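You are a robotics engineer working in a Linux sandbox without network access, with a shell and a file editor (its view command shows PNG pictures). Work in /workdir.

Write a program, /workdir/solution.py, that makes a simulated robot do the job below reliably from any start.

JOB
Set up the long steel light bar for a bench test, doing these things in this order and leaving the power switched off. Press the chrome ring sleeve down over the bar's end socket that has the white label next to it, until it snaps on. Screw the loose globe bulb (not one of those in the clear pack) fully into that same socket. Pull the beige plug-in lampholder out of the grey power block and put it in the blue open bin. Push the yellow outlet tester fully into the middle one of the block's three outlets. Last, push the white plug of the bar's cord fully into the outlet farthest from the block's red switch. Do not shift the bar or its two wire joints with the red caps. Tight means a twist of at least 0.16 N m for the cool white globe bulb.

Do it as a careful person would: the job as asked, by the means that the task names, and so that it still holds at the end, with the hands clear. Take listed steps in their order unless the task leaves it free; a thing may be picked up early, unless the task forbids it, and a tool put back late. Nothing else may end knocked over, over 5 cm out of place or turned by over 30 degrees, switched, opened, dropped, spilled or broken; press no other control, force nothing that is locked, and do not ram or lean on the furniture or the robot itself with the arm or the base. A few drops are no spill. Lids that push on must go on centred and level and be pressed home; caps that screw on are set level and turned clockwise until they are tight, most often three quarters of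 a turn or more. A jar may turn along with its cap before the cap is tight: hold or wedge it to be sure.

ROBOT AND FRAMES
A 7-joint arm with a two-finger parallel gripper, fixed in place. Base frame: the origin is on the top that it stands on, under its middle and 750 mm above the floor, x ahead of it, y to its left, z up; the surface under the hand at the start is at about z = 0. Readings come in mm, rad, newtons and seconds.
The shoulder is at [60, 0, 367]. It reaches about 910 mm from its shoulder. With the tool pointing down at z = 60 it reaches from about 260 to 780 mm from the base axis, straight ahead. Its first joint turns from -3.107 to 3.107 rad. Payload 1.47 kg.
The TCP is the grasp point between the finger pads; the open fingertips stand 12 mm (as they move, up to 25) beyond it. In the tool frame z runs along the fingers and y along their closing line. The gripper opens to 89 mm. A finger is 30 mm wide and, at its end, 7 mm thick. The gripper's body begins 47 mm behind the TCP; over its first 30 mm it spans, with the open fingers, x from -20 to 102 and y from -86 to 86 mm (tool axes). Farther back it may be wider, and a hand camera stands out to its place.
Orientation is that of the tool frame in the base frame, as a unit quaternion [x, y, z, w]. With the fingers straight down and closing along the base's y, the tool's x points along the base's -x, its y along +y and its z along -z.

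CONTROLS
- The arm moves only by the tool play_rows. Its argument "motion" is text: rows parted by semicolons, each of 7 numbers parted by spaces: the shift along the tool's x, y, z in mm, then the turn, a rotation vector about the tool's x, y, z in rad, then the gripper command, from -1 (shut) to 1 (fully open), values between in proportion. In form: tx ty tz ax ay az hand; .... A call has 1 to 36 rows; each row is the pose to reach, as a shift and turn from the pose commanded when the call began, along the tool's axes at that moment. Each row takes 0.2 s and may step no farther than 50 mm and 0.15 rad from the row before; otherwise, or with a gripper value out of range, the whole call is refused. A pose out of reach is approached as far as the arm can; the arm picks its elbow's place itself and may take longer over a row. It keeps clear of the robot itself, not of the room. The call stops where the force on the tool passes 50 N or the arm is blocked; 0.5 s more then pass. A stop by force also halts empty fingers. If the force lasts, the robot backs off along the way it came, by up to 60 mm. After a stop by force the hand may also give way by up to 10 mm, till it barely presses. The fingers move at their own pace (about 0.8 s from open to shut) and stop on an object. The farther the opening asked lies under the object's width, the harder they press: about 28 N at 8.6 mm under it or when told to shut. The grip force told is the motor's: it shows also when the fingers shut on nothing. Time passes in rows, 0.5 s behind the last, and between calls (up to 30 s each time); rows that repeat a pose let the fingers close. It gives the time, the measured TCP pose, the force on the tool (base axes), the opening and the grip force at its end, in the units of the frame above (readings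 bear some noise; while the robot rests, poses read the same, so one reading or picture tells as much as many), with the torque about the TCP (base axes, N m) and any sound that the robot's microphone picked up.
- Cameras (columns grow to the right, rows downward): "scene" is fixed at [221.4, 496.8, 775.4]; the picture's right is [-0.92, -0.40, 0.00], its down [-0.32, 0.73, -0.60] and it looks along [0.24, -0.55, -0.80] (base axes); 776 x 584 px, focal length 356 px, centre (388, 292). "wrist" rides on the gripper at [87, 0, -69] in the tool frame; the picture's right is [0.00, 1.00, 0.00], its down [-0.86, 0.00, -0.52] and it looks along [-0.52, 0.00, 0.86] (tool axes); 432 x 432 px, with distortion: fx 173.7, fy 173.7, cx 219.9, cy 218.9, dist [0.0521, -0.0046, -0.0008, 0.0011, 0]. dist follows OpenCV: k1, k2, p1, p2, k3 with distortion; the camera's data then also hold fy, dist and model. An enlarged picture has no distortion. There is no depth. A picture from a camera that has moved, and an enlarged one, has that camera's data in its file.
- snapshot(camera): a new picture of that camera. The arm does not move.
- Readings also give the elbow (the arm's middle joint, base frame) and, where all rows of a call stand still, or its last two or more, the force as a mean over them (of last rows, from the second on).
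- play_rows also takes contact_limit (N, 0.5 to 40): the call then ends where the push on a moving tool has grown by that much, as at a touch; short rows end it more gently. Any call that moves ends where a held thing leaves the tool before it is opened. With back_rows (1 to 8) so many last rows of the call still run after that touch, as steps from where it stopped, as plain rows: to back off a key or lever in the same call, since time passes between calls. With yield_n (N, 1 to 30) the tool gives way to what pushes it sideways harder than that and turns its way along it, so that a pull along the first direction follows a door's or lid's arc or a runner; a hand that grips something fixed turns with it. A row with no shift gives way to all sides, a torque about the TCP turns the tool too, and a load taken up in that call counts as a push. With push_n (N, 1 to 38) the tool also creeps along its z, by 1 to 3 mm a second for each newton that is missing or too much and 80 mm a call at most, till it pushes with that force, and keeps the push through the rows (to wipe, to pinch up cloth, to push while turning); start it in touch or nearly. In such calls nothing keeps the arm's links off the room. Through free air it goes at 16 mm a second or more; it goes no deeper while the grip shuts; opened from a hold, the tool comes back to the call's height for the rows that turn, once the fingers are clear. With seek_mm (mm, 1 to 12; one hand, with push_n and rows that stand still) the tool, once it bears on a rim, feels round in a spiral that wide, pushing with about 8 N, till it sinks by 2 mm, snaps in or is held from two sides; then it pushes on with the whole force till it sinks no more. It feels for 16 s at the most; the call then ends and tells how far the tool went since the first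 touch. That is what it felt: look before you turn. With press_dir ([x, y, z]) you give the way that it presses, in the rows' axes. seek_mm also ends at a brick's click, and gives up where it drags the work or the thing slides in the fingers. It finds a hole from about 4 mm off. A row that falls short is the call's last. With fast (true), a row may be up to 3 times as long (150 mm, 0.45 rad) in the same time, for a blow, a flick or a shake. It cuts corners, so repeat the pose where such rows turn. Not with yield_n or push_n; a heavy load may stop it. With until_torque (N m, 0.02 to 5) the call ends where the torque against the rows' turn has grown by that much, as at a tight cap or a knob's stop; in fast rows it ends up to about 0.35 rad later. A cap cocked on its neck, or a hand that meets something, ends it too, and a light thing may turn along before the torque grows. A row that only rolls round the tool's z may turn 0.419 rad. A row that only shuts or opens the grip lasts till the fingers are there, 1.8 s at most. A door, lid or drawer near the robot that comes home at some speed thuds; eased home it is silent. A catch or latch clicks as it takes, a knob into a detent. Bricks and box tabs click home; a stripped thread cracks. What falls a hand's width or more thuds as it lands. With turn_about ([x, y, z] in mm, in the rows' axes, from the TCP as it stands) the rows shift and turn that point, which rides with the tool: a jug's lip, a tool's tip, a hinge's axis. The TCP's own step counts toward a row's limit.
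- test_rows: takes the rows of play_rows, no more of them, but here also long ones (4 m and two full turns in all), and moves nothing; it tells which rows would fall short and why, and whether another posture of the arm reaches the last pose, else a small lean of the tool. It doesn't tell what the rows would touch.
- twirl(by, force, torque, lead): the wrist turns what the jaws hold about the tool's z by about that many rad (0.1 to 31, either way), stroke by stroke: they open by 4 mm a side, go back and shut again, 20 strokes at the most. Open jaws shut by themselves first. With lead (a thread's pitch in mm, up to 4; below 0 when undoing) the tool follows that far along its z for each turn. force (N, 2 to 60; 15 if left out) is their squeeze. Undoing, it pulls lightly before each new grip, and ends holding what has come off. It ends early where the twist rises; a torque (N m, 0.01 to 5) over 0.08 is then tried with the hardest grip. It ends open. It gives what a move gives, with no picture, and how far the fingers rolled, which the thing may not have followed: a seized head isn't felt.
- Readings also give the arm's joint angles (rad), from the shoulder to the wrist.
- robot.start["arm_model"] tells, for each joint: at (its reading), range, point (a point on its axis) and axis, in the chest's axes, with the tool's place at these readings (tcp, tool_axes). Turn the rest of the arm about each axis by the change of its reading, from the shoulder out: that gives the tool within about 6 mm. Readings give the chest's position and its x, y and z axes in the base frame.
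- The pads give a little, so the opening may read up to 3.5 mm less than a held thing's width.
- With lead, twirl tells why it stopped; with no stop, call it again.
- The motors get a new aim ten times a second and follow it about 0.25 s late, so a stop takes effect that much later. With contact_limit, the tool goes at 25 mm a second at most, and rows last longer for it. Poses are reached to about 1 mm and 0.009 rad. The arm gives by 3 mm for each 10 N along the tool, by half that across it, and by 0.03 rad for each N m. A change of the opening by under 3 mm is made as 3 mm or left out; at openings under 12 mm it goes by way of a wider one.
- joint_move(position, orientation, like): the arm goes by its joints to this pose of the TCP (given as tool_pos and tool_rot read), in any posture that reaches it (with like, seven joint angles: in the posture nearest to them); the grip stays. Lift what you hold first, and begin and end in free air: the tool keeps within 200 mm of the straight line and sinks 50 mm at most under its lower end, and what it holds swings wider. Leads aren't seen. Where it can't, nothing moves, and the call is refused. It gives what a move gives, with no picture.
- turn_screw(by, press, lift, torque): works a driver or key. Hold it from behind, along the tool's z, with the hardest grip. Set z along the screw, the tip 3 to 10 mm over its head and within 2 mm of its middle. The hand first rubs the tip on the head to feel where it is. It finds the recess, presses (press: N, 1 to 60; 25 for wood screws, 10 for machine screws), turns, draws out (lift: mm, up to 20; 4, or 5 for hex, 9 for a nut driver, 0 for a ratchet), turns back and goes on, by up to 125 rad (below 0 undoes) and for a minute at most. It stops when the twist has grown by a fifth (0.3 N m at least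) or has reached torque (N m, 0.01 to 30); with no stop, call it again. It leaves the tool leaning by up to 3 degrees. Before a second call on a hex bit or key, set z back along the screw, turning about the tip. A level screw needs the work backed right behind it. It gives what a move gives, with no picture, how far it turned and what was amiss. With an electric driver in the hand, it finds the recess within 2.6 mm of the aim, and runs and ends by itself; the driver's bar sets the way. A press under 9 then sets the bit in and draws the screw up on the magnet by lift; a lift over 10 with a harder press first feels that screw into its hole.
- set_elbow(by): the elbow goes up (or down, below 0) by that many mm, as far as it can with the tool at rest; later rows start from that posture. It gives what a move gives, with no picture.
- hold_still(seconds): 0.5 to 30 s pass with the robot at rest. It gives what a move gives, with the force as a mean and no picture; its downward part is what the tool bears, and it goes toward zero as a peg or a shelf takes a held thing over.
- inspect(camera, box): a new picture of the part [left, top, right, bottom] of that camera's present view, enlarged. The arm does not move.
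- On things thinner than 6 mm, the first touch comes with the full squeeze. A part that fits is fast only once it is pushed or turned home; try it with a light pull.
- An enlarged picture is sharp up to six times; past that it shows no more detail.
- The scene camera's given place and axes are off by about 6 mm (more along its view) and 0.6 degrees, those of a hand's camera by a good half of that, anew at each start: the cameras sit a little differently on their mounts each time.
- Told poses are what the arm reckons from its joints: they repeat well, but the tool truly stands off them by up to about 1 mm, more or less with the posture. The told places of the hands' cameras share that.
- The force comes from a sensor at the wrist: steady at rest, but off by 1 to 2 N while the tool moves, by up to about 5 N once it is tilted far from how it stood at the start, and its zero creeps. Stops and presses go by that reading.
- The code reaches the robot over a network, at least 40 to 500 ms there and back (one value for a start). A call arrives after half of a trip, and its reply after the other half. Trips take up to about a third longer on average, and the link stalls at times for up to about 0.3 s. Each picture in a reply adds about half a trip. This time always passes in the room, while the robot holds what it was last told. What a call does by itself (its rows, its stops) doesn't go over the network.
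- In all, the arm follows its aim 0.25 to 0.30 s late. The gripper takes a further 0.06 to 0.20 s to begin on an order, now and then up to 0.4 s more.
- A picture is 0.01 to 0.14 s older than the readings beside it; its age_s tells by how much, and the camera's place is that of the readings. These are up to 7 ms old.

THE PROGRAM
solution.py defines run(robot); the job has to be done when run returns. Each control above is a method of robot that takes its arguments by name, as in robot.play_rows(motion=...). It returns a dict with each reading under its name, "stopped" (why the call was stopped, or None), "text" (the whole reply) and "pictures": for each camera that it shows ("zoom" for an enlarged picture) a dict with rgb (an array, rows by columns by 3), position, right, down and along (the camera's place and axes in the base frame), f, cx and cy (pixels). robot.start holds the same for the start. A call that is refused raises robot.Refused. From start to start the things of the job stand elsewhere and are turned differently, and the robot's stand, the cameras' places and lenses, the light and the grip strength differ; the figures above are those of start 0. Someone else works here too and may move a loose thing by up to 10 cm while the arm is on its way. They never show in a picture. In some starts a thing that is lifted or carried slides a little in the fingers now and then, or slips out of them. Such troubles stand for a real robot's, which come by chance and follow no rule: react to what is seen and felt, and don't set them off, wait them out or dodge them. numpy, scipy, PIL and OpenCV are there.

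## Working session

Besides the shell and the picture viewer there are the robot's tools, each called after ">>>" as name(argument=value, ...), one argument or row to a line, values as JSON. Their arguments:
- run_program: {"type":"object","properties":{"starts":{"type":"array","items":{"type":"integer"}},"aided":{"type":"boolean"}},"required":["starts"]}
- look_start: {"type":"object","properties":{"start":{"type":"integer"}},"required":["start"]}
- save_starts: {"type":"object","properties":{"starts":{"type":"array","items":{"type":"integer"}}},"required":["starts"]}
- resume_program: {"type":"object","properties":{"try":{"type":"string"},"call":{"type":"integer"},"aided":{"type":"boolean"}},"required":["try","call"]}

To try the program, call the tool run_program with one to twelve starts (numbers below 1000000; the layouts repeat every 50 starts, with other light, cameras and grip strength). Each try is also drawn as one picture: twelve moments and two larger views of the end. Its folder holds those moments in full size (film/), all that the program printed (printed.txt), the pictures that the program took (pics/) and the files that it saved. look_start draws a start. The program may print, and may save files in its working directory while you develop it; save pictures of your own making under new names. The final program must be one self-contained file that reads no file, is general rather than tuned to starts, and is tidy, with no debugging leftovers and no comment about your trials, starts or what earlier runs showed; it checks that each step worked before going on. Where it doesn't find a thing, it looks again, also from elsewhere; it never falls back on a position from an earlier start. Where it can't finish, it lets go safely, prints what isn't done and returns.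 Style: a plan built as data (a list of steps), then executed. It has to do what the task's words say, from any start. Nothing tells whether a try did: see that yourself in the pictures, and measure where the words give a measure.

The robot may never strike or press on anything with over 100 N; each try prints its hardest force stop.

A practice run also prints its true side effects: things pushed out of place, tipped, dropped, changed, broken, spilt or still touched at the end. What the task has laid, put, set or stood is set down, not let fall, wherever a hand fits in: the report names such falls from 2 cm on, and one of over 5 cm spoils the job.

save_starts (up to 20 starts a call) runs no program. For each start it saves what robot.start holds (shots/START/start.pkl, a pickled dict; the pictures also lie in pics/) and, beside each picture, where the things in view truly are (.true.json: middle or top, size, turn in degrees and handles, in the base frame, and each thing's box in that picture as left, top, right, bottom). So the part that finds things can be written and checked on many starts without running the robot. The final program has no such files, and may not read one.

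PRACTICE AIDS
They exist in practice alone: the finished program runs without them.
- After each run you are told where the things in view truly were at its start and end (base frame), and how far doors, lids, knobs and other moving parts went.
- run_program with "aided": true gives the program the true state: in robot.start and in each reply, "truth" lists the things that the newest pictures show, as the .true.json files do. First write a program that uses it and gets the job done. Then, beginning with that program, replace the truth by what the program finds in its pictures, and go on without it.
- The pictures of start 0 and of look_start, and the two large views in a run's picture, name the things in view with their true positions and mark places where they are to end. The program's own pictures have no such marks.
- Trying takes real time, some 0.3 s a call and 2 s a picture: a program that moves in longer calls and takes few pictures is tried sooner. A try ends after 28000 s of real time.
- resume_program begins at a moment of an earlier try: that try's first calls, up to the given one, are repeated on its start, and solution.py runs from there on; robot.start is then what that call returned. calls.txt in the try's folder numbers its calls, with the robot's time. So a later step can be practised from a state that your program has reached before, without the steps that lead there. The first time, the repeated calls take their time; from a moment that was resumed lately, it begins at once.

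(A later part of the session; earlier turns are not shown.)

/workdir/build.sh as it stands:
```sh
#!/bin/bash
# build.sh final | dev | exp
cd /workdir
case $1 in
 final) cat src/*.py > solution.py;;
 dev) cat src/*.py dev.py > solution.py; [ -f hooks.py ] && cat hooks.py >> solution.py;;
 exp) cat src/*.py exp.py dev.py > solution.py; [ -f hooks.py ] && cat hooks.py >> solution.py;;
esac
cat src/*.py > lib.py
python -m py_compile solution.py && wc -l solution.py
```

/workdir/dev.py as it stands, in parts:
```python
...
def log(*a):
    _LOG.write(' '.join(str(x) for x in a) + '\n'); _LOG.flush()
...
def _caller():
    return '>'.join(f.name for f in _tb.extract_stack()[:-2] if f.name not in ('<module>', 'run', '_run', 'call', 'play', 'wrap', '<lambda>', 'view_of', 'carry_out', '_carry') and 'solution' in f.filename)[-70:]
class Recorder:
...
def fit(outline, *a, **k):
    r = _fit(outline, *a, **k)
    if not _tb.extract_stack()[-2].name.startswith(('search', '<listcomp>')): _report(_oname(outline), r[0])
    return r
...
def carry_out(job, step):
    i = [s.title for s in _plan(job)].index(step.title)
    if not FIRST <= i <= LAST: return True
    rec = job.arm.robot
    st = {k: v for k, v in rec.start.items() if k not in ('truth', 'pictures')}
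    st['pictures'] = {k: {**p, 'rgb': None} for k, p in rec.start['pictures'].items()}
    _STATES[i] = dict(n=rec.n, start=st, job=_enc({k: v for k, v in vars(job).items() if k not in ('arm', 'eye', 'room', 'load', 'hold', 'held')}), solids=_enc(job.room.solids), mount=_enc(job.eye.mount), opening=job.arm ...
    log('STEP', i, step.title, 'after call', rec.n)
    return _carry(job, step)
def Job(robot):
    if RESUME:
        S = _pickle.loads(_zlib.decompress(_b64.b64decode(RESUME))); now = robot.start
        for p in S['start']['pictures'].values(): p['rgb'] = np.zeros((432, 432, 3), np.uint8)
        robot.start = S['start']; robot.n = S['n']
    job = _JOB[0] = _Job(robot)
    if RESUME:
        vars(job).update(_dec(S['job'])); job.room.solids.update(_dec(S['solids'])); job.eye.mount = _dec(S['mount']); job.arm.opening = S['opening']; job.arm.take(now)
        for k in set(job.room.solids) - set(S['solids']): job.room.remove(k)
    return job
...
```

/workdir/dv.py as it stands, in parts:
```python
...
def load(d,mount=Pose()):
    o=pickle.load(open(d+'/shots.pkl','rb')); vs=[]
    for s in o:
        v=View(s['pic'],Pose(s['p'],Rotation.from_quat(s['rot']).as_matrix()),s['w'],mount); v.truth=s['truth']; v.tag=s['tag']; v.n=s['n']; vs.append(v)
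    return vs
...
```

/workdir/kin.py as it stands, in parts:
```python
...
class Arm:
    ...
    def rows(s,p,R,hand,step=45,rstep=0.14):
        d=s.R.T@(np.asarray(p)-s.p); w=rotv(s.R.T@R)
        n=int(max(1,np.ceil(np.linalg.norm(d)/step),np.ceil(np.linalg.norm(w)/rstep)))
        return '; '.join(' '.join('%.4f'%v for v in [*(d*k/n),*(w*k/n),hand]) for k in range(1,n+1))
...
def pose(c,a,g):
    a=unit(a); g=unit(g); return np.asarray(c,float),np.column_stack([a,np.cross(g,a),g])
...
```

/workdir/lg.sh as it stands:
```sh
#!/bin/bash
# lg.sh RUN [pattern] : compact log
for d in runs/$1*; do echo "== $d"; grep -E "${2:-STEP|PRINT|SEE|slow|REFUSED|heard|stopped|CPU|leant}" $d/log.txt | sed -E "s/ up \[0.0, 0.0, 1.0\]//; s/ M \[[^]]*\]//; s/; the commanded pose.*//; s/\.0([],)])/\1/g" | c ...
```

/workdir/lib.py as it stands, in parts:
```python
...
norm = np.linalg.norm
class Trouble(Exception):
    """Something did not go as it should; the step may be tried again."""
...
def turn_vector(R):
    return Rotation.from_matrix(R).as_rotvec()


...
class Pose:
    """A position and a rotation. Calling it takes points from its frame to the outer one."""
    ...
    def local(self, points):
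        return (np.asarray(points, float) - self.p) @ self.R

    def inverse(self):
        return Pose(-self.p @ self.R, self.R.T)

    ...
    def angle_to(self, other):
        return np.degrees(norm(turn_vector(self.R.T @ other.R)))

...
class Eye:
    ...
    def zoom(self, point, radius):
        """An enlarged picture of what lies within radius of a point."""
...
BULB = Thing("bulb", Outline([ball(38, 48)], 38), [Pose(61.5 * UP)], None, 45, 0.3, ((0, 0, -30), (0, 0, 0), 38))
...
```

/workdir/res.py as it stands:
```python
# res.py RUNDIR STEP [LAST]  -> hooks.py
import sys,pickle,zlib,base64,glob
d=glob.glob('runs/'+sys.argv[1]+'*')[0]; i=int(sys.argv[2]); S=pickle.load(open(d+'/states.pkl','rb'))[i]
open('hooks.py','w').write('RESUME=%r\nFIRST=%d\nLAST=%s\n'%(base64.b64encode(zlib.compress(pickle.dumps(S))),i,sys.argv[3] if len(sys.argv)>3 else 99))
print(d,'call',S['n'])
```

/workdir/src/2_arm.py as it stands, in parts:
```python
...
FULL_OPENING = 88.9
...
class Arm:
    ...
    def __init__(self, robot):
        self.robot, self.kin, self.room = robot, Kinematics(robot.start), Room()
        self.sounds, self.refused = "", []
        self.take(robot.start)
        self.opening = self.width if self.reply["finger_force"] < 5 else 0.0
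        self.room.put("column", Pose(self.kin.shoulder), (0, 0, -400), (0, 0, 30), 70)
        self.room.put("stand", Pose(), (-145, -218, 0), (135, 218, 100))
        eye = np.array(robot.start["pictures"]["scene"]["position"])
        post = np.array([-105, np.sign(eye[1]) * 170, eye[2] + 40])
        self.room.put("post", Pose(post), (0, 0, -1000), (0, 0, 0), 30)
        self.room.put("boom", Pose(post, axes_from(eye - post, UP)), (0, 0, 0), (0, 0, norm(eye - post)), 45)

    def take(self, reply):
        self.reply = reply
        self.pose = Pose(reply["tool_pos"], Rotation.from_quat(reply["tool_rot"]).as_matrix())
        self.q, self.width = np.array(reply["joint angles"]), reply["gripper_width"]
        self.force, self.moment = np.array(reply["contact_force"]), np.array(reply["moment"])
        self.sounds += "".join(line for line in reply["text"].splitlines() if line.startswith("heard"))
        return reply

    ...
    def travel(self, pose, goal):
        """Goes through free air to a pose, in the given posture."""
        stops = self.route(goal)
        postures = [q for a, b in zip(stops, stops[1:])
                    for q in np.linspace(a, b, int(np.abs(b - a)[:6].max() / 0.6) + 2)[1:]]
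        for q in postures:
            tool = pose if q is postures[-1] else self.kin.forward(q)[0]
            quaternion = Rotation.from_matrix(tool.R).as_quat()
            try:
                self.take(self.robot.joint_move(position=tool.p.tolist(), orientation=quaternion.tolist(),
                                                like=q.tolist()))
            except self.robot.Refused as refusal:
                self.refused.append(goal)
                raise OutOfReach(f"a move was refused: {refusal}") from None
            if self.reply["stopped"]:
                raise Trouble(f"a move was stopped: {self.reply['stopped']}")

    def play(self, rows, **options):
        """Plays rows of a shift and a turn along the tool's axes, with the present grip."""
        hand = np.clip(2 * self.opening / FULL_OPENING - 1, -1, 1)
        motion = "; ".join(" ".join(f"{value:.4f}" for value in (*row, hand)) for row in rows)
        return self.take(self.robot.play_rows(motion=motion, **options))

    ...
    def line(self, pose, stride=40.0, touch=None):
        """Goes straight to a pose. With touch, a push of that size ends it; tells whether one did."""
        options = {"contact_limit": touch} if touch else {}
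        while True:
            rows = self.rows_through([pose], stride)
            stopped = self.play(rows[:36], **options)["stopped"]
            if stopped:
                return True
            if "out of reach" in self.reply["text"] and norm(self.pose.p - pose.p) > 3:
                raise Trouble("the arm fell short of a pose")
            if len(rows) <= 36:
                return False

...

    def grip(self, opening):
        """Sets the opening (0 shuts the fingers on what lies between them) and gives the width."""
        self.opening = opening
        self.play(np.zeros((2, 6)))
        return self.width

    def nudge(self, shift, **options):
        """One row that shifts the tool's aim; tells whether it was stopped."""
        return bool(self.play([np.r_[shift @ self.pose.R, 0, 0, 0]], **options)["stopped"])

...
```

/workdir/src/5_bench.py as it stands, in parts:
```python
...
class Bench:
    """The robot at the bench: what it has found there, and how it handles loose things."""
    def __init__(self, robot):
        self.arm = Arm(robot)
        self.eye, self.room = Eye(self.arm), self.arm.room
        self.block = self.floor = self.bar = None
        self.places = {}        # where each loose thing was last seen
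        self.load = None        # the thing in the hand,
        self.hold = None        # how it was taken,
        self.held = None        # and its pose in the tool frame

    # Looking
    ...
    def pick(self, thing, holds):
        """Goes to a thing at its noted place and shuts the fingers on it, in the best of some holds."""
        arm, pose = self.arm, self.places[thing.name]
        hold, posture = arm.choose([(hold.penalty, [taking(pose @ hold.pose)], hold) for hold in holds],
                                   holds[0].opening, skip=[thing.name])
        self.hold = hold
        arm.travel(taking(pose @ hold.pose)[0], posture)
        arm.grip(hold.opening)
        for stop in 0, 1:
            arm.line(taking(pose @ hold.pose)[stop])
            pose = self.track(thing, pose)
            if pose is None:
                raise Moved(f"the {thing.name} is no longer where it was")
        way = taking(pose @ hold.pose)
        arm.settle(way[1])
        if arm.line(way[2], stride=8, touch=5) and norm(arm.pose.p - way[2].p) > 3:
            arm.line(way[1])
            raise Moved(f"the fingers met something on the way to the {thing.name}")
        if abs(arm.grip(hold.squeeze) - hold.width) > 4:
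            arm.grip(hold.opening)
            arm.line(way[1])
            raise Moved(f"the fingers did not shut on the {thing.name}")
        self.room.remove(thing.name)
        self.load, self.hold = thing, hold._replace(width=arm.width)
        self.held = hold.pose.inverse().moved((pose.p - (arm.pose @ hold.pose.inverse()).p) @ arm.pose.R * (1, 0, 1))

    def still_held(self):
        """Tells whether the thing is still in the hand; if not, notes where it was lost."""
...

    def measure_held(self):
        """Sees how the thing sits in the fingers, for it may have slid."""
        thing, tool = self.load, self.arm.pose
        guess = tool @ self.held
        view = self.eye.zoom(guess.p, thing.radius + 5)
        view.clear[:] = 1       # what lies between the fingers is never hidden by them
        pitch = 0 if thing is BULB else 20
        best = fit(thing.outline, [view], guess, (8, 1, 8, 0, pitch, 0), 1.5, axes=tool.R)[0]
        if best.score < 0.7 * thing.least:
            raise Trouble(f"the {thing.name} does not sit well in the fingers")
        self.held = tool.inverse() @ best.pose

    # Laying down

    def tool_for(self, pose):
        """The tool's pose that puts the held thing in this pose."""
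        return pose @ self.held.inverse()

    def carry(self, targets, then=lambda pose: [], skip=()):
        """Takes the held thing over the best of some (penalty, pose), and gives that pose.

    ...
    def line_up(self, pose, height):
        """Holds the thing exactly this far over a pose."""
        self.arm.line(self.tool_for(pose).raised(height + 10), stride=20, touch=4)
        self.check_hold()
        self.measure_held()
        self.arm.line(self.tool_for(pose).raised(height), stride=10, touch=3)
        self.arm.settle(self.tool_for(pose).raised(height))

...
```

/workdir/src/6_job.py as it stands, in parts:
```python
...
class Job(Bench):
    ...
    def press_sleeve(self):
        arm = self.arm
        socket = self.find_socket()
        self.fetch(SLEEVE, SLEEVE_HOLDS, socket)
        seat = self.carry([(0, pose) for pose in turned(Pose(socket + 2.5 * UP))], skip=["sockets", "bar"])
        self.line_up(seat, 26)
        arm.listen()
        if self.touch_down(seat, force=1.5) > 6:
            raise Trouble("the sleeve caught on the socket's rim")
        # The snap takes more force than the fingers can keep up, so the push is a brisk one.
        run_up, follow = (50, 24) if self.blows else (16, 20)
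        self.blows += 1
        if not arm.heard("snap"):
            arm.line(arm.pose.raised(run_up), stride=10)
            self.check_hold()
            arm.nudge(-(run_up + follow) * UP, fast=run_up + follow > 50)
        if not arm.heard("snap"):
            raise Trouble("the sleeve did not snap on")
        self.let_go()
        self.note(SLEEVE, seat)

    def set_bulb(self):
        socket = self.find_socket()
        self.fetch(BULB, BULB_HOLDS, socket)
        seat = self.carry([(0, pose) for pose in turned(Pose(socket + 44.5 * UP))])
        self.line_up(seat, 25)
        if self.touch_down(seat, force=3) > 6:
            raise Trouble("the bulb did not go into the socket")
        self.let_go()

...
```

>>> run_program(
  starts=[0],
  aided=true,
)

```text
start 0: the program ran to its end; ended at 441 s after 337 calls; force stops 0; side effects: none; picture: runs/049_start0/film.png
truly, at the start (base frame, mm): fourth lampholder middle [279.0, 203.0, 17.0], turned to 0.0 degrees (shut -2.0, open 2.0); plug-in lampholder middle [240.0, -295.0, 53.0], turned -90.0 degrees; parts bin top [442.0, -271.0, 4.0], turned -6.0 degrees; outlet tester middle [328.0, -91.0, 14.0], turned -107.0 degrees; middle bench outlet middle [240.0, -245.0, 31.0], turned -90.0 degrees; extension cord plug middle [71.0, 320.0, 8.0], turned -91.0 degrees; left bench outlet middle [240.0, -195.0, 31.0], turned -90.0 degrees; test button middle [250.0, -334.0, 42.0], slid to -0.0 (shut 0.0, open 3.0); battery cap middle [325.0, -177.0, 10.0], turned 99.0 degrees; voltage pen middle [335.0, -250.0, 9.0], turned 99.0 degrees; reset button middle [230.0, -334.0, 42.0], slid to -0.0 (shut 0.0, open 3.0); parts bin middle [442.0, -271.0, 38.0], turned -6.0 degrees; power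 block switch middle [240.0, -392.0, 44.0], turned to -12.0 degrees (shut -12.0, open 12.0); dimmer knob middle [240.0, -463.0, 47.0], turned to 135.0 degrees (shut -135.0, open 135.0); cool white globe bulb middle [440.0, 50.0, 50.0], turned -90.0 degrees; cross screwdriver middle [345.0, -475.0, 15.0], turned -84.0 degrees
truly, at the end (base frame, mm): fourth lampholder middle [279.0, 202.0, 17.0], turned to 0.0 degrees (shut -2.0, open 2.0); plug-in lampholder middle [240.0, -295.0, 53.0], turned -90.0 degrees; outlet tester middle [328.0, -91.0, 14.0], turned -107.0 degrees; middle bench outlet middle [240.0, -245.0, 31.0], turned -90.0 degrees; extension cord plug middle [71.0, 320.0, 8.0], turned -91.0 degrees; left bench outlet middle [240.0, -195.0, 31.0], turned -90.0 degrees; chrome socket sleeve middle [348.0, 26.0, 11.0], turned 94.0 degrees; cool white globe bulb middle [440.0, 50.0, 50.0], turned -90.0 degrees; mounting crossbar middle [375.0, 209.0, 1.0], turned -111.0 degrees; battery cap middle [325.0, -177.0, 10.0], turned 99.0 degrees; voltage pen middle [335.0, -250.0, 9.0], turned 99.0 degrees; extension cord middle [169.0, 252.0, 5.0]; parts bin middle [442.0, -271.0, 38.0], turned -6.0 degrees; third lampholder middle [264.0, 346.0, 17.0], turned to -0.0 degrees (shut -2.0, open 2.0); parts dish middle [590.0, -205.0, 21.0], turned -90.0 degrees; black lead middle [251.0, 361.0, 34.0]
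truly, parts that move: fourth lampholder turns from -2 (shut) to 2 (open) degrees: 0 at the start, 0 to 0 on the way, 0 at the end; test button slides from 0 (shut) to 3 (open) mm: -0 at the start, -0 to -0 on the way, -0 at the end; reset button slides from 0 (shut) to 3 (open) mm: -0 at the start, -0 to -0 on the way, -0 at the end; power block switch turns from -12 (shut) to 12 (open) degrees: -12 at the start, -12 to -12 on the way, -12 at the end; dimmer knob turns from -135 (shut) to 135 (open) degrees: 135 at the start, 135 to 135 on the way, 135 at the end; third lampholder turns from -2 (shut) to 2 (open) degrees: 0 at the start, 0 to 0 on the way, -0 at the end; desk lamp shade turns from 0 (shut) to 30 (open) degrees: -0 at the start, -0 to -0 on the way, -0 at the end; voltage pen button slides from 0 (shut) to 2 (open) mm: -0 at the start, -0 to -0 on the way, -0 at the end
While trying to press the sleeve onto the labelled socket: the sleeve caught on the socket's rim.
While trying to press the sleeve onto the labelled socket: the sleeve caught on the socket's rim.
While trying to press the sleeve onto the labelled socket: the sleeve caught on the socket's rim.
While trying to press the sleeve onto the labelled socket: the sleeve caught on the socket's rim.
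While trying to press the sleeve onto the labelled socket: the sleeve caught on the socket's rim.
While trying to press the sleeve onto the labelled socket: the sleeve caught on the socket's rim.
Not done: press the sleeve onto the labelled socket; set the bulb in that socket; screw the bulb tight; move the lampholder from the block to the bin; push the tester into the middle outlet
```

```bash
cd /workdir && ./lg.sh 049 "STEP|PRINT|SEE [^O]|slow|REFUSED|heard|CPU|leant" | tail -n +10
```

```text
   SEE TESTER 0.64 [327.4 -90.   13.5] yaw 163 TRUE [([328, -91, 14], -107, 90)]
   slow search 3
   SEE BULB 0.56 [439.7  51.   61.5] yaw 0 TRUE [([440, 50, 50], -90, 0)]
   SEE BULB 0.39 [ 551.8 -190.8   61.5] yaw 0 TRUE [([440, 50, 50], -90, 0)]
   SEE BULB 0.59 [440.   50.6  61.5] yaw 0 TRUE [([440, 50, 50], -90, 0)]
STEP 3 press the sleeve onto the labelled socket after call 39
   SEE SOCKET 0.62 [279.2 203.7  41.5] yaw 7 TRUE [([279, 203, 17], None, None)]
   SEE SLEEVE 0.47 [444.7 260.6  22. ] yaw 0 TRUE [([447, 277, 11], -90, 0)]
   SEE SLEEVE 0.32 [260.3 357.7  22. ] yaw 0 TRUE [([447, 277, 11], -90, 0)]
   SEE SLEEVE 0.57 [447.5 276.7  22. ] yaw 0 TRUE [([447, 277, 11], -90, 0)]
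   SEE SLEEVE 0.57 [447.1 276.7  22. ] yaw 0 TRUE [([447, 277, 11], -90, 0)]
   SEE SLEEVE 0.47 [446.7 276.7  22. ] yaw 0 TRUE [([447, 277, 11], -90, 0)]
   SEE SLEEVE 0.56 [279.9 205.8  81.3] yaw -0 up [0.01, 0.02, 1] TRUE [([280, 204, 69], -90, 0)]
PRINT While trying to press the sleeve onto the labelled socket: the sleeve caught on the socket's rim.
   SEE SLEEVE 0.53 [348.5  25.3  44.7] yaw -90 up [-0.01, -0.01, 1] TRUE [([347, 26, 32], -180, 1)]
   SEE SOCKET 0.64 [279.1 203.6  41.5] yaw 7 TRUE [([279, 203, 17], None, None)]
   SEE SLEEVE 0.33 [347.7  26.1  22. ] yaw 0 TRUE [([348, 26, 11], -179, 0)]
   SEE SLEEVE 0.31 [334.5 -88.4  22. ] yaw 0 TRUE [([348, 26, 11], -179, 0)]
   SEE SLEEVE 0.54 [347.8  25.8  22. ] yaw 0 TRUE [([348, 26, 11], -179, 0)]
   SEE SLEEVE 0.48 [347.7  26.4  22. ] yaw 0 TRUE [([348, 26, 11], -179, 0)]
   SEE SLEEVE 0.47 [347.7  26.2  22. ] yaw 0 TRUE [([348, 26, 11], -179, 0)]
   SEE SLEEVE 0.55 [279.1 205.4  82.5] yaw 0 up [0.01, 0.02, 1] TRUE [([279, 203, 70], -179, 0)]
PRINT While trying to press the sleeve onto the labelled socket: the sleeve caught on the socket's rim.
   SEE SLEEVE 0.55 [348.2  26.9  43.8] yaw -90 up [-0, -0.01, 1] TRUE [([347, 27, 31], 91, 0)]
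   SEE SOCKET 0.64 [279.2 203.4  41.5] yaw 7 TRUE [([279, 203, 17], None, None)]
   SEE SLEEVE 0.35 [348.5  27.7  22. ] yaw 0 TRUE [([348, 26, 11], 91, 0)]
   SEE SLEEVE 0.31 [335.3 -87.6  22. ] yaw 0 TRUE [([348, 26, 11], 91, 0)]
   SEE SLEEVE 0.53 [347.5  26.4  22. ] yaw 0 TRUE [([348, 26, 11], 91, 0)]
   SEE SLEEVE 0.48 [347.7  26.9  22. ] yaw 0 TRUE [([348, 26, 11], 91, 0)]
   SEE SLEEVE 0.48 [347.5  26.7  22. ] yaw 0 TRUE [([348, 26, 11], 91, 0)]
   SEE SLEEVE 0.54 [280.3 205.7  82. ] yaw -0 up [0.01, 0.02, 1] TRUE [([280, 204, 70], 91, 0)]
PRINT While trying to press the sleeve onto the labelled socket: the sleeve caught on the socket's rim.
   SEE SLEEVE 0.53 [348.7  25.6  46.4] yaw -90 up [-0, -0, 1] TRUE [([347, 26, 34], 4, 0)]
   SEE SOCKET 0.63 [278.8 202.9  41.5] yaw 7 TRUE [([279, 203, 17], None, None)]
   SEE SLEEVE 0.32 [347.6  25.7  22. ] yaw 0 TRUE [([348, 25, 11], 3, 0)]
   SEE SLEEVE 0.31 [334.9 -88.4  22. ] yaw 0 TRUE [([348, 25, 11], 3, 0)]
   SEE SLEEVE 0.54 [347.5  25.7  22. ] yaw 0 TRUE [([348, 25, 11], 3, 0)]
   SEE SLEEVE 0.31 [346.2  -5.   22. ] yaw 0 TRUE [([348, 25, 11], 3, 0)]
   SEE SLEEVE 0.50 [347.4  25.9  22. ] yaw 0 TRUE [([348, 25, 11], 3, 0)]
   SEE SLEEVE 0.46 [347.2  26.1  22. ] yaw 0 TRUE [([348, 25, 11], 3, 0)]
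   SEE SLEEVE 0.55 [278.3 204.4  81.9] yaw -0 up [0.02, 0.02, 1] TRUE [([278, 202, 69], 3, 0)]
PRINT While trying to press the sleeve onto the labelled socket: the sleeve caught on the socket's rim.
   SEE SLEEVE 0.52 [348.2  24.9  44.8] yaw -90 up [-0.02, -0.02, 1] TRUE [([347, 26, 32], -87, 1)]
   SEE SOCKET 0.58 [278.7 202.5  41.5] yaw 7 TRUE [([279, 202, 17], None, None)]
   SEE SLEEVE 0.34 [348.5  26.5  22. ] yaw 0 TRUE [([348, 26, 11], -87, 0)]
   SEE SLEEVE 0.29 [334.7 -88.2  22. ] yaw 0 TRUE [([348, 26, 11], -87, 0)]
   SEE SLEEVE 0.54 [348.2  26.2  22. ] yaw 0 TRUE [([348, 26, 11], -87, 0)]
   SEE SLEEVE 0.34 [344.4  -4.   22. ] yaw 0 TRUE [([348, 26, 11], -87, 0)]
   SEE SLEEVE 0.49 [348.1  26.5  22. ] yaw 0 TRUE [([348, 26, 11], -87, 0)]
   SEE SLEEVE 0.47 [348.1  26.3  22. ] yaw 0 TRUE [([348, 26, 11], -87, 0)]
   SEE SLEEVE 0.56 [278.7 203.3  81.4] yaw 0 up [0.01, 0.02, 1] TRUE [([278, 202, 69], -86, 0)]
PRINT While trying to press the sleeve onto the labelled socket: the sleeve caught on the socket's rim.
   SEE SLEEVE 0.54 [348.8  25.9  44.7] yaw -90 up [-0.01, -0.01, 1] TRUE [([347, 27, 32], -176, 1)]
   SEE SOCKET 0.58 [278.6 202.5  41.5] yaw 7 TRUE [([279, 202, 17], None, None)]
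   SEE SLEEVE 0.33 [347.9  24.4  22. ] yaw 0 TRUE [([347, 25, 11], -176, 0)]
   SEE SLEEVE 0.29 [ 544.2 -219.    22. ] yaw 0 TRUE [([347, 25, 11], -176, 0)]
   SEE SLEEVE 0.53 [346.9  25.3  22. ] yaw 0 TRUE [([347, 25, 11], -176, 0)]
   SEE SLEEVE 0.31 [346.1  -5.9  22. ] yaw 0 TRUE [([347, 25, 11], -176, 0)]
   SEE SLEEVE 0.50 [347.   25.8  22. ] yaw 0 TRUE [([347, 25, 11], -176, 0)]
   SEE SLEEVE 0.46 [347.3  25.5  22. ] yaw 0 TRUE [([347, 25, 11], -176, 0)]
   SEE SLEEVE 0.54 [279.1 204.3  81.4] yaw 0 up [0.01, 0.02, 1] TRUE [([279, 202, 69], -176, 0)]
PRINT While trying to press the sleeve onto the labelled socket: the sleeve caught on the socket's rim.
   SEE SLEEVE 0.52 [348.   25.3  44.1] yaw -90 up [-0, -0.02, 1] TRUE [([346, 26, 32], 94, 1)]
PRINT Not done: press the sleeve onto the labelled socket; set the bulb in that socket; screw the bulb tight; move the lampholder from the block to the bin; push the tester into the middle outlet
CPU 28.022410272
```

```bash
cd /workdir && grep -E "press_sleeve>(line_up|touch_down)" runs/049_start0/log.txt | grep -v " pic " | head -16 | sed -E 's/press_sleeve>//; s/ q \[[^]]*\]//' | cut -c1-200; grep -A3 -E "^move" runs/016_start6/printed.txt | grep -B2 -A1 PUSH | cut -c1-160 | head -8
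```

```text
#70 play_ line_up>line t104 [279.8 203.6  90.3] F [ 0.   0.6 -0.7] M [-0.08, 0.0, 0.0] w 49.5 
#72 play_ line_up>line t106 [279.3 202.2  78.8] F [ 0.1  0.  -0.2] M [0.01, 0.02, 0.0] w 49.5 
#73 play_ line_up>settle>line t106 [279.6 200.7  78.6] F [-0.6  0.  -0.6] M [0.0, -0.07, 0.0] w 49.5 
#74 play_ line_up>settle>line t107 [278.6 202.1  80.2] F [-0.2 -0.3 -0.4] M [0.04, -0.03, 0.0] w 49.5 
#75 play_ line_up>settle>line t108 [279.4 201.7  79. ] F [ 0.   0.2 -0.4] M [-0.02, 0.03, 0.02] w 49.5 
#76 play_ line_up>settle>line t109 [279.1 201.5  78.8] F [ 0.1  0.  -0.1] M [0.01, 0.03, 0.01] w 49.5 
#77 play_ touch_down>line t111 [279.6 202.   64.4] F [-0.4  0.5  0. ] M [-0.03, -0.07, 0.0] w 49.5 ["stopped in row 9: the force on the tool changed by as much as was asked; the commanded pose now lie
#117 play_ line_up>line t164 [279.2 203.9  92.1] F [-0.4 -0.1  0.2] M [0.02, -0.05, 0.01] w 49.1 
#119 play_ line_up>line t166 [279.9 202.3  79. ] F [0.  0.2 0.1] M [-0.02, 0.01, 0.01] w 49.1 
#120 play_ line_up>settle>line t166 [279.6 201.7  80. ] F [-0.1 -0.3 -0.3] M [0.04, 0.01, 0.0] w 49.1 
#121 play_ line_up>settle>line t167 [279.3 202.8  79.9] F [-0.3  0.2 -0.2] M [-0.03, -0.03, 0.0] w 49.1 
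#122 play_ line_up>settle>line t168 [279.4 202.9  78.8] F [-0.1 -0.1  0. ] M [0.01, -0.01, -0.01] w 49.1 
#123 play_ line_up>settle>line t169 [278.8 201.3  79.7] F [-0.4  0.3 -0.3] M [-0.03, -0.05, 0.01] w 49.1 
#124 play_ touch_down>line t172 [279.3 202.6  65.9] F [ 0.   0.7 -0.2] M [-0.01, -0.01, 0.0] w 49.1 ["stopped in row 9: the force on the tool changed by as much as was asked; the commanded pose now li
#170 play_ line_up>line t229 [279.2 203.   91.4] F [-0.1  0.3 -0.3] M [-0.05, -0.01, 0.01] w 49.1 
#172 play_ line_up>line t231 [278.  200.5  78.8] F [-0.2 -0.1 -0.5] M [0.0, -0.01, 0.0] w 49.1 
```

```bash
cd /workdir && grep -rhoE "stopped in row [0-9]+: [^]]*\]?[^']*" runs/0[1-4]*/printed.txt runs/0[1-4][0-6]*/log.txt 2>/dev/null | sed -E 's/-?[0-9]+(\.[0-9]+)?/N/g' | sort | uniq -c | sort -rn | cut -c1-330 | head -12; grep -rhoE "the commanded pose now lie[^\"']*" runs/0[1-3]*/printed.txt | head -5; grep -rhoE "out of reach[^\"']*" runs/*/printed.txt runs/*/log.txt | head -3
```

```text
     65 stopped in row N: the force on the tool changed by as much as was asked; the commanded pose now lies on the row's line, as far along as the tool got"]
      2 stopped in row N: it sank and bears again, or is held from two sides; the commanded pose is now the measured one']
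out of reach, approached as far as the arm can: row 1 (row 1: joint 4 at its end (1 is at the shoulder); short by 5.0 mm and 0.0 rad)
out of reach, approached as far as the arm can: row 1 (row 1: joint 4 at its end (1 is at the shoulder); short by 44.0 mm and 0.105 rad)
out of reach, approached as far as the arm can: row 5 (row 5: the arm would meet the robot
```

```bash
cd /workdir && python - <<'E'
s=open('src/2_arm.py').read()
s=s.replace('''        self.take(robot.start)
''','''        self.take(robot.start)
        self.aim = self.pose    # the pose last commanded
''')
a=s.index('            if self.reply["stopped"]:\n                raise Trouble(f"a move was stopped'); b=s.index('    def grip(')
s=s[:a]+'''            self.aim = self.pose if self.reply["stopped"] else tool
            if self.reply["stopped"]:
                raise Trouble(f"a move was stopped: {self.reply['stopped']}")

    def play(self, rows, **options):
        """Plays rows of a shift and a turn along the tool's axes; tells whether they were stopped."""
        hand = np.clip(2 * self.opening / FULL_OPENING - 1, -1, 1)
        motion = "; ".join(" ".join(f"{value:.5f}" for value in (*row, hand)) for row in rows)
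        reply = self.take(self.robot.play_rows(motion=motion, **options))
        end = self.aim @ Pose(rows[-1][:3], Rotation.from_rotvec(rows[-1][3:]).as_matrix())
        short = "out of reach" in reply["text"]
        self.aim = self.pose if reply["stopped"] or short or "push_n" in options else end
        if short and not reply["stopped"] and norm(self.pose.p - end.p) > 3:
            raise Trouble("the arm fell short of a pose")
        return bool(reply["stopped"])

    def line(self, pose, stride=40.0, touch=None):
        """Goes straight to a pose. With touch, a push of that size ends it; tells whether one did."""
        options = {"contact_limit": touch} if touch else {}
        while True:
            end = np.r_[self.aim.local(pose.p), turn_vector(self.aim.R.T @ pose.R)]
            if norm(end[:3]) < 0.2 and norm(end[3:]) < 0.003:
                return False
            count = int(max(norm(end[:3]) / stride, norm(end[3:]) / min(0.13, stride / 150))) + 1
            stopped = self.play(np.linspace(np.zeros(6), end, count + 1)[1:37], **options)
            if stopped or count <= 36:
                return stopped

    def settle(self, pose):
        """In free air, takes out what is left between the tool and a pose close by."""
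        self.line(pose, stride=10)
        for _ in range(3):
            if norm(self.pose.p - pose.p) > 1.2 or self.pose.angle_to(pose) > 0.8:
                self.aim = self.pose
                self.line(pose, stride=10)

'''+s[b:]
s=s.replace('''return bool(self.play([np.r_[shift @ self.pose.R, 0, 0, 0]], **options)["stopped"])''','''return self.play([np.r_[shift @ self.aim.R, 0, 0, 0]], **options)''')
open('src/2_arm.py','w').write(s)

s=open('src/5_bench.py').read()
a=s.index('    def measure_held('); b=s.index('    # Laying down')
s=s[:a]+'''    def see_held(self):
        """The pose in the tool frame that the held thing seems to have, or None."""
        thing, tool = self.load, self.arm.pose
        view = self.eye.zoom(tool(self.held.p), thing.radius + 5)
        view.clear[:] = 1       # what lies between the fingers is never hidden by them
        pitch = 0 if thing is BULB else 20
        best = fit(thing.outline, [view], tool @ self.held, (8, 1, 8, 0, pitch, 0), 1.5, axes=tool.R)[0]
        return tool.inverse() @ best.pose if best.score > 0.8 * thing.least else None

    def follow_slide(self):
        """Takes into account how the thing has slid in the fingers since it was taken."""
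        seen = self.see_held()
        if seen is None:
            raise Trouble(f"the {self.load.name} does not sit well in the fingers")
        now = seen @ self.seeming.inverse()
        if norm(now.p - self.held.p) > 1.2 or now.angle_to(self.held) > 2:
            self.held = now

'''+s[b:]
s=s.replace("self.measure_held()","self.follow_slide()")
s=s.replace('''@ arm.pose.R * (1, 0, 1))
''','''@ arm.pose.R * (1, 0, 1))
        self.seeming = self.held.inverse() @ (self.see_held() or self.held)
''')
s=s.replace('''        self.held = None        # and its pose in the tool frame
''','''        self.held = None        # its pose in the tool frame,
        self.seeming = None     # and how far from that pose the camera showed it
''')
open('src/5_bench.py','w').write(s)
s=open('src/6_job.py').read()
s=s.replace("force=1.5) > 6","force=3) > 6").replace(''', **options)["stopped"]''',', **options)')
open('src/6_job.py','w').write(s)
s=open('dev.py').read()
s=s.replace("job.arm.take(now)","job.arm.take(now); job.arm.aim = job.arm.pose").replace("'hold', 'held')","'hold', 'held', 'seeming')")
s+='''_fs = Bench.follow_slide
def _fs2(self):
    h = self.held
    try: _fs(self)
    finally:
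        if h is not self.held: log('   SLID', self.load.name, self.held.p - h.p, 'deg %.1f' % self.held.angle_to(h), 'down', -self.arm.pose.R[2])
Bench.follow_slide = _fs2
'''
s=s.replace("'_carry')","'_carry', '_fs2')")
open('dev.py','w').write(s)
E
python res.py 049 3; ./build.sh dev
```

```text
runs/049_start0 call 39
1477 solution.py
```

>>> resume_program(
  try="049_start0",
  call=39,
  aided=true,
)

```text
start 0: the program ran to its end; ended at 670 s after 379 calls; force stops 0; side effects: none; picture: runs/050_start0/film.png
truly, at the start (base frame, mm): fourth lampholder middle [279.0, 203.0, 17.0], turned to 0.0 degrees (shut -2.0, open 2.0); plug-in lampholder middle [240.0, -295.0, 53.0], turned -90.0 degrees; parts bin top [442.0, -271.0, 4.0], turned -6.0 degrees; outlet tester middle [328.0, -91.0, 14.0], turned -107.0 degrees; middle bench outlet middle [240.0, -245.0, 31.0], turned -90.0 degrees; extension cord plug middle [71.0, 320.0, 8.0], turned -91.0 degrees; left bench outlet middle [240.0, -195.0, 31.0], turned -90.0 degrees; test button middle [250.0, -334.0, 42.0], slid to -0.0 (shut 0.0, open 3.0); battery cap middle [325.0, -177.0, 10.0], turned 99.0 degrees; voltage pen middle [335.0, -250.0, 9.0], turned 99.0 degrees; reset button middle [230.0, -334.0, 42.0], slid to -0.0 (shut 0.0, open 3.0); parts bin middle [442.0, -271.0, 38.0], turned -6.0 degrees; power block switch middle [240.0, -392.0, 44.0], turned to -12.0 degrees (shut -12.0, open 12.0); dimmer knob middle [240.0, -463.0, 47.0], turned to 135.0 degrees (shut -135.0, open 135.0); cool white globe bulb middle [440.0, 50.0, 50.0], turned -90.0 degrees; cross screwdriver middle [345.0, -475.0, 15.0], turned -84.0 degrees
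truly, at the end (base frame, mm): fourth lampholder middle [280.0, 205.0, 17.0], turned to -0.2 degrees (shut -2.0, open 2.0); plug-in lampholder middle [443.0, -269.0, 33.0], turned -32.0 degrees; outlet tester middle [419.0, 56.0, 14.0], turned -30.0 degrees; middle bench outlet middle [240.0, -245.0, 31.0], turned -90.0 degrees; extension cord plug middle [71.0, 320.0, 8.0], turned -91.0 degrees; left bench outlet middle [240.0, -195.0, 31.0], turned -90.0 degrees; mounting crossbar middle [375.0, 209.0, 1.0], turned -111.0 degrees; cool white globe bulb middle [280.0, 205.0, 66.0], turned -83.0 degrees; chrome socket sleeve middle [280.0, 205.0, 33.0], turned -88.0 degrees; parts bin middle [442.0, -271.0, 38.0], turned -6.0 degrees; parts dish middle [590.0, -205.0, 21.0], turned -90.0 degrees; extension cord middle [169.0, 252.0, 5.0]; third lampholder middle [265.0, 349.0, 17.0], turned to -0.0 degrees (shut -2.0, open 2.0); black lead middle [252.0, 363.0, 34.0]; white lead middle [244.0, 367.0, 30.0]; neutral cord tail middle [181.0, 335.0, 3.0]
truly, parts that move: fourth lampholder turns from -2 (shut) to 2 (open) degrees: 0 at the start, -0.2 to 0 on the way, -0.2 at the end; test button slides from 0 (shut) to 3 (open) mm: -0 at the start, -0 to -0 on the way, -0 at the end; reset button slides from 0 (shut) to 3 (open) mm: -0 at the start, -0 to -0 on the way, -0 at the end; power block switch turns from -12 (shut) to 12 (open) degrees: -12 at the start, -12 to -12 on the way, -12 at the end; dimmer knob turns from -135 (shut) to 135 (open) degrees: 135 at the start, 135 to 135 on the way, 135 at the end; third lampholder turns from -2 (shut) to 2 (open) degrees: 0 at the start, 0 to 0 on the way, -0 at the end; desk lamp shade turns from 0 (shut) to 30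 (open) degrees: -0 at the start, -0 to -0 on the way, -0 at the end; voltage pen button slides from 0 (shut) to 2 (open) mm: -0 at the start, -0 to -0 on the way, -0 at the end
While trying to press the sleeve onto the labelled socket: the sleeve caught on the socket's rim.
bulb turned by 11.860999999999999
the tester is no longer where it was
While trying to push the tester into the middle outlet: there is no free way for the arm.
While trying to push the tester into the middle outlet: there is no free way for the arm.
While trying to push the tester into the middle outlet: there is no free way for the arm.
While trying to push the tester into the middle outlet: there is no free way for the arm.
While trying to push the tester into the middle outlet: there is no free way for the arm.
Not done: push the tester into the middle outlet
```

```bash
cd /workdir && W=170 ./lg.sh 050 "STEP|PRINT|SEE [^O]|SLID|slow|REFUSED|heard|CPU|leant" | head -70
```

```text
== runs/050_start0
STEP 3 press the sleeve onto the labelled socket after call 39
   SEE SOCKET 0.63 [279.2 203.7  41.5] yaw 7 TRUE [([279, 203, 17], None, None)]
   SEE SLEEVE 0.47 [447.2 275.7  22. ] yaw 0 TRUE [([447, 277, 11], -90, 0)]
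   SEE SLEEVE 0.32 [259.6 357.7  22. ] yaw 0 TRUE [([447, 277, 11], -90, 0)]
   SEE SLEEVE 0.58 [447.5 276.8  22. ] yaw 0 TRUE [([447, 277, 11], -90, 0)]
   SEE SLEEVE 0.56 [446.9 276.6  22. ] yaw 0 TRUE [([447, 277, 11], -90, 0)]
   SEE SLEEVE 0.51 [446.9 277.2  22. ] yaw 0 TRUE [([447, 277, 11], -90, 0)]
   SEE SLEEVE 0.49 [447.8 279.1  23.8] yaw 0 up [0.01, 0.01, 1] TRUE [([447, 277, 11], -90, 0)]
   SEE SLEEVE 0.52 [278.4 204.8  80.5] yaw 0 up [0, -0, 1] TRUE [([279, 204, 69], -90, 0)]
   SLID sleeve [-1.6 -0.7  1.5] deg 0.6 down [ 0. -0.  1.]
PRINT While trying to press the sleeve onto the labelled socket: the sleeve caught on the socket's rim.
   SEE SLEEVE 0.53 [440.7 -81.2  45.8] yaw -0 up [-0.05, -0.08, 1] TRUE [([440, -84, 35], -89, 6)]
   SLID sleeve [ 1.6  0.2 -0.4] deg 6.0 down [-0.  0.  1.]
   SEE SOCKET 0.69 [279.6 204.   41.5] yaw 7 TRUE [([279, 203, 17], None, None)]
   SEE SLEEVE 0.46 [440.4 -82.5  22. ] yaw 0 TRUE [([440, -84, 11], -89, 0)]
   SEE SLEEVE 0.32 [337.4 -89.8  22. ] yaw 0 TRUE [([440, -84, 11], -89, 0)]
   SEE SLEEVE 0.55 [439.9 -83.   22. ] yaw 0 TRUE [([440, -84, 11], -89, 0)]
   SEE SLEEVE 0.48 [440.2 -83.1  22. ] yaw 0 TRUE [([440, -84, 11], -89, 0)]
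   SEE SLEEVE 0.47 [439.6 -83.4  22. ] yaw 0 TRUE [([440, -84, 11], -89, 0)]
   SEE SLEEVE 0.52 [441.5 -82.7  23.8] yaw -0 up [0.03, 0, 1] TRUE [([440, -83, 11], -89, 0)]
   SEE SLEEVE 0.51 [281.4 204.3  81.7] yaw 0 up [0.01, -0, 1] TRUE [([280, 204, 69], -88, 0)]
#118 play_ press_sleeve>nudge t169 [281.1 204.1  40.9] F [ 0.1 -2.2 14.9] w 49.9 q [0.73, 0.32, 0, 2.81, -0.06, 0.01, 0.79] ['heard: snap']
STEP 4 set the bulb in that socket after call 121
   SEE SOCKET 0.57 [280.5 204.7  41.5] yaw 7 TRUE [([280, 204, 17], None, None)]
   SEE BULB 0.44 [439.3  51.3  61.5] yaw 0 TRUE [([440, 50, 50], -90, 0)]
   SEE BULB 0.27 [ 553.6 -195.3   61.5] yaw 0 TRUE [([440, 50, 50], -90, 0)]
   SEE BULB 0.56 [440.   50.6  61.5] yaw 0 TRUE [([440, 50, 50], -90, 0)]
   SEE BULB 0.63 [440.   50.7  61.5] yaw 0 TRUE [([440, 50, 50], -90, 0)]
   SEE BULB 0.54 [440.4  50.9  61.5] yaw 0 TRUE [([440, 50, 50], -90, 0)]
   SEE BULB 0.48 [439.9  50.4  60.2] yaw -0 up [-0, -0, 1] TRUE [([440, 50, 50], -90, 0)]
   SEE BULB 0.44 [276.7 204.3 119. ] yaw -0 up [0, -0, 1] TRUE [([280, 204, 109], -90, 0)]
   SLID bulb [-2.8 -1.5  0.5] deg 0.0 down [ 0. -0.  1.]
STEP 5 screw the bulb tight after call 151
PRINT bulb turned by 11.860999999999999
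STEP 6 move the lampholder from the block to the bin after call 182
   SEE BIN 0.64 [ 442.7 -269.7   75. ] yaw 174 TRUE [([442, -271, 38], -6, 0)]
   SEE BIN 0.63 [ 442.6 -268.7   75. ] yaw -5 TRUE [([442, -271, 38], -6, 0)]
   SEE LAMPHOLDER 0.52 [ 239.5 -294.5   81. ] yaw 0 TRUE [([240, -295, 53], -90, 0)]
   SEE LAMPHOLDER 0.46 [ 239.9 -294.8   81. ] yaw 0 TRUE [([240, -295, 53], -90, 0)]
   SEE LAMPHOLDER 0.40 [ 238.4 -292.8   79.7] yaw -0 up [0, -0, 1] TRUE [([240, -295, 53], -90, 0)]
#197 play_ bin_lampholder>line t301 [ 240.2 -295.2  110.4] F [ 0.1 -0.2 -0.9] w 35.1 q [-0.99, 0.1, -0.03, 2.7, 0.01, 0.34, 0.02] ['heard: pop']
   SEE BIN 0.35 [ 439.5 -267.9   75. ] yaw -6 TRUE [([442, -271, 38], -6, 0)]
STEP 7 push the tester into the middle outlet after call 205
   SEE TESTER 0.42 [340.9 -92.3  33. ] yaw -102 up [1, 0, 0] TRUE [([328, -91, 14], -107, 90)]
   SEE TESTER 0.26 [ 234.6 -374.8   13.5] yaw -89 up [0, 0, -1] TRUE [([328, -91, 14], -107, 90)]
   slow search 10
   SEE TESTER 0.75 [327.6 -89.9  13.5] yaw 163 TRUE [([328, -91, 14], -107, 90)]
   slow search 3
   SEE TESTER 0.78 [327.2 -90.2  13.5] yaw 164 TRUE [([328, -91, 14], -107, 90)]
   SEE TESTER 0.07 [323.6 -85.2  13.5] yaw 162 TRUE [([386, -95, 14], -106, 90)]
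PRINT the tester is no longer where it was
   SEE TESTER 0.50 [ 404.8 -102.    33. ] yaw 72 up [1, 0, 0] TRUE [([397, -96, 14], -106, 90)]
   SEE TESTER 0.23 [ 212.9 -375.5   13.5] yaw -88 up [0, 0, -1] TRUE [([397, -96, 14], -106, 90)]
   slow search 9
   SEE TESTER 0.75 [396.5 -95.8  13.5] yaw 164 TRUE [([397, -96, 14], -106, 90)]
   slow search 3
   SEE TESTER 0.78 [396.2 -95.8  13.5] yaw 164 TRUE [([397, -96, 14], -106, 90)]
   SEE TESTER 0.80 [396.7 -95.7  13.5] yaw 164 TRUE [([397, -96, 14], -106, 90)]
   SEE TESTER 0.54 [396.9 -95.2  13.6] yaw 164 up [-0.02, 0, 1] TRUE [([397, -96, 14], -106, 90)]
   SEE TESTER 0.69 [418.   55.1  34.9] yaw -120 up [0.01, 0, 1] TRUE [([419, 56, 35], -30, 90)]
   SLID tester [-0.8 -0.5  1. ] deg 1.1 down [ 0. -0.  1.]
   SEE TESTER 0.69 [420.1  56.2  13.5] yaw -120 TRUE [([420, 57, 14], -30, 90)]
   SEE TESTER 0.70 [420.1  56.7  13.5] yaw -120 TRUE [([420, 57, 14], -30, 90)]
   SEE TESTER 0.65 [419.5  56.6  14.5] yaw -120 up [-0, -0, 1] TRUE [([420, 57, 14], -30, 90)]
PRINT While trying to push the tester into the middle outlet: there is no free way for the arm.
   SEE TESTER 0.65 [418.5  55.3  36. ] yaw -120 up [-0, -0, 1] TRUE [([419, 56, 35], -30, 90)]
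   SEE TESTER 0.36 [418.2  54.1  13.5] yaw -120 TRUE [([419, 55, 14], -30, 90)]
   slow search 7
   SEE TESTER 0.75 [418.5  54.9  13.5] yaw -120 TRUE [([419, 55, 14], -30, 90)]
```

```bash
cd /workdir && grep -E "^#(14[4-9]|1[5-7][0-9]|18[0-2]|19[7-9]|20[0-5]) " runs/050_start0/log.txt | grep -v " pic " | sed -E 's/ q \[.*, ([-0-9.]+)\] /q7 \1/; s/play_ //; s/tighten_bulb>//; s/; the commanded.*//; s/the force on the tool changed by as much as was asked/touch/' | cut -c1-170
```

```text
#144 joint set_bulb>carry>travel t200 [280.5 204.9 161. ] F [-0.1  0.  -0.8] M [0.0, -0.02, 0.0] w 76.8q7 0.06
#145 set_bulb>line_up>line t202 [280.8 205.4 125.7] F [ 0.2  0.3 -0.7] M [-0.04, 0.03, 0.01] w 76.8q7 0.06
#147 set_bulb>line_up>line t204 [284.5 205.9 116.5] F [-0.2  0.1 -0.6] M [-0.01, -0.03, 0.01] w 76.8q7 0.06
#148 set_bulb>touch_down>line t207 [283.5 205.9  90.4] F [-0.4 -0.2  0.5] M [0.01, 0.03, 0.0] w 76.8q7 0.05["stopped in row 15: touch
#149 set_bulb>let_go>grip t209 [283.5 205.9  90.3] F [-0.2  0.2  0.2] M [-0.05, -0.02, 0.0] w 88.9q7 0.05
#150 set_bulb>let_go>line t210 [284.2 205.6 140.8] F [ 0.3 -0.1 -0.2] M [0.03, 0.05, -0.01] w 88.9q7 0.05
#151 set_bulb>let_go>line t211 [283.3 205.  200.9] F [-0.2  0.4 -0.4] M [-0.07, -0.01, 0.0] w 88.9q7 0.04
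#152 joint travel t213 [280.3 204.4 200.1] F [-0.3  0.2 -0.1] M [-0.03, -0.03, 0.01] w 88.9q7 0.74
#153 line t218 [280.2 204.6  90.1] F [-0.4  0.1 -0.1] M [-0.02, -0.03, -0.01] w 88.9q7 0.76
#154 grip t219 [280.1 204.5  90.2] F [-0.2  0.2  0.4] M [-0.03, 0.0, -0.01] w 88.9q7 0.76
#155 roll t221 [280.1 204.7  90.1] F [ 0.1  0.4 -0.2] M [-0.05, 0.03, 0.0] w 88.9q7 -1.72
#156 grip t223 [280.9 205.5  90.8] F [-0.7  2.9  2.2] M [0.12, -0.12, -0.01] w 76.8q7 -1.74
#157 nudge t224 [280.9 205.5  90.8] F [-0.5  2.7  2.3] M [0.14, -0.07, 0.0] w 76.8q7 -1.74
#158 roll t233 [280.2 202.4  88.6] F [-0.2 -5.7  7.8] M [-0.02, -0.04, 0.04] w 76.8q7 1.76
#159 grip t235 [280.1 202.3  88.6] F [-0.4  0.4 -0.7] M [-0.06, -0.05, 0.01] w 88.9q7 1.76
#160 roll t237 [280.  204.8  87.1] F [ 0.1  0.1 -0.7] M [-0.01, 0.02, -0.01] w 88.9q7 -1.62
#161 settle>line t238 [280.5 204.9  88.3] F [ 0.4  0.2 -0.1] M [-0.03, 0.06, 0.0] w 88.9q7 -1.64
#162 grip t240 [280.5 204.5  88.3] F [-0.8 -1.  -0.3] M [-0.07, 0.02, 0.03] w 76.8q7 -1.64
#163 nudge t241 [280.7 204.5  88.3] F [-2.1 -1.9  4.1] M [-0.05, 0.05, 0.02] w 76.8q7 -1.64
#164 roll t248 [280.3 205.   86.2] F [-1.2 -0.7  2.8] M [-0.05, 0.05, 0.03] w 76.8q7 1.79
#165 grip t249 [280.2 205.2  85.1] F [ 0.1  0.1 -0.7] M [-0.01, 0.01, 0.0] w 88.9q7 1.78
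#166 roll t252 [280.6 204.8  85.3] F [ 0.3  0.2 -0.2] M [-0.01, 0.05, -0.01] w 88.9q7 -1.61
#167 settle>line t252 [280.4 204.8  86.2] F [ 0.   0.  -0.3] M [0.01, -0.01, 0.0] w 88.9q7 -1.61
#168 grip t254 [280.4 204.8  86.4] F [-1.2 -0.7  3.9] M [-0.05, 0.0, -0.01] w 76.8q7 -1.62
#169 nudge t255 [280.4 204.8  86.4] F [-1.  -0.6  3.7] M [-0.06, 0.02, 0.0] w 76.8q7 -1.62
#170 roll t265 [280.7 204.4  84.5] F [-0.6  0.   3.1] M [-0.05, 0.04, 0.04] w 76.8q7 1.78
#171 grip t267 [280.6 204.5  83.6] F [ 0.1  0.2 -0.8] M [-0.02, 0.04, 0.0] w 88.9q7 1.78
#172 roll t269 [280.2 204.7  83.6] F [-0.5  0.  -0.2] M [0.01, -0.06, 0.01] w 88.9q7 -1.53
#173 settle>line t270 [280.1 204.6  83.5] F [-0.2  0.1  0. ] M [-0.01, -0.01, 0.0] w 88.9q7 -1.53
#174 grip t272 [280.3 204.9  84.6] F [-0.9 -1.   4.8] M [0.02, 0.05, 0.01] w 76.8q7 -1.54
#175 nudge t273 [280.3 204.9  84.6] F [-0.8 -0.8  4.6] M [-0.01, 0.05, 0.0] w 76.8q7 -1.54
#176 roll t276 [280.7 204.8  84. ] F [-0.9  0.5  0.2] M [0.0, -0.04, -0.16] w 76.8q7 -0.18['stopped in row 14: the torque grew by the amount asked
#177 roll t277 [280.7 204.8  84. ] F [ 0.1  0.1 -0.3] M [-0.04, 0.02, 0.14] w 76.8q7 -0.15
#178 roll t278 [280.8 204.8  83.9] F [ 0.1 -1.1 -0.3] M [0.09, -0.02, 0.2] w 76.8q7 -0.11
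#179 roll t279 [280.8 204.8  83.9] F [ 0.5 -0.3 -0.4] M [-0.02, 0.04, 0.24] w 76.8q7 -0.06
#180 roll t280 [280.8 204.8  83.9] F [-0.3 -0.2  0.3] M [-0.02, -0.06, 0.29] w 76.8q7 -0.01
#181 grip t281 [280.8 204.8  83.8] F [-0.8 -0.4 -0.2] M [0.06, -0.11, 0.01] w 88.9q7 -0.0
#182 line t283 [280.2 204.8 183.9] F [ 0.  -0.3 -0.4] M [0.05, 0.01, 0.0] w 88.9q7 -0.2
#197 bin_lampholder>line t301 [ 240.2 -295.2  110.4] F [ 0.1 -0.2 -0.9] M [0.04, 0.01, 0.0] w 35.1q7 0.02['heard: pop']
#198 bin_lampholder>lift>line t302 [ 240.  -295.4  150.6] F [ 0.1 -0.6 -0.6] M [0.1, 0.02, 0.0] w 35.1q7 0.02
#199 joint bin_lampholder>carry>travel t305 [ 442.1 -269.5  120.8] F [ 0.2 -0.3 -0.8] M [0.06, 0.04, 0.0] w 35.1q7 -0.52
#201 bin_lampholder>line t308 [ 442.8 -269.    70.5] F [ 0.   0.3 -0.9] M [-0.02, 0.0, 0.0] w 35.1q7 -0.52
#202 bin_lampholder>touch_down>line t312 [ 443.  -269.1   48.1] F [-0.4 -0.1 -0.2] M [0.03, -0.06, 0.0] w 35.1q7 -0.52["stopped in row 14: touch
#203 bin_lampholder>let_go>grip t313 [ 443.  -269.1   48.1] F [-0.3 -0.2 -0.4] M [0.04, -0.04, 0.0] w 51.9q7 -0.52
#204 bin_lampholder>let_go>line t314 [ 442.4 -268.4   97.6] F [0.3 0.2 0.1] M [-0.02, 0.05, 0.01] w 51.9q7 -0.52
#205 bin_lampholder>let_go>line t316 [ 442.9 -268.5  158.3] F [-0.3  0.1 -0.7] M [-0.01, -0.02, 0.0] w 51.9q7 -0.52
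```

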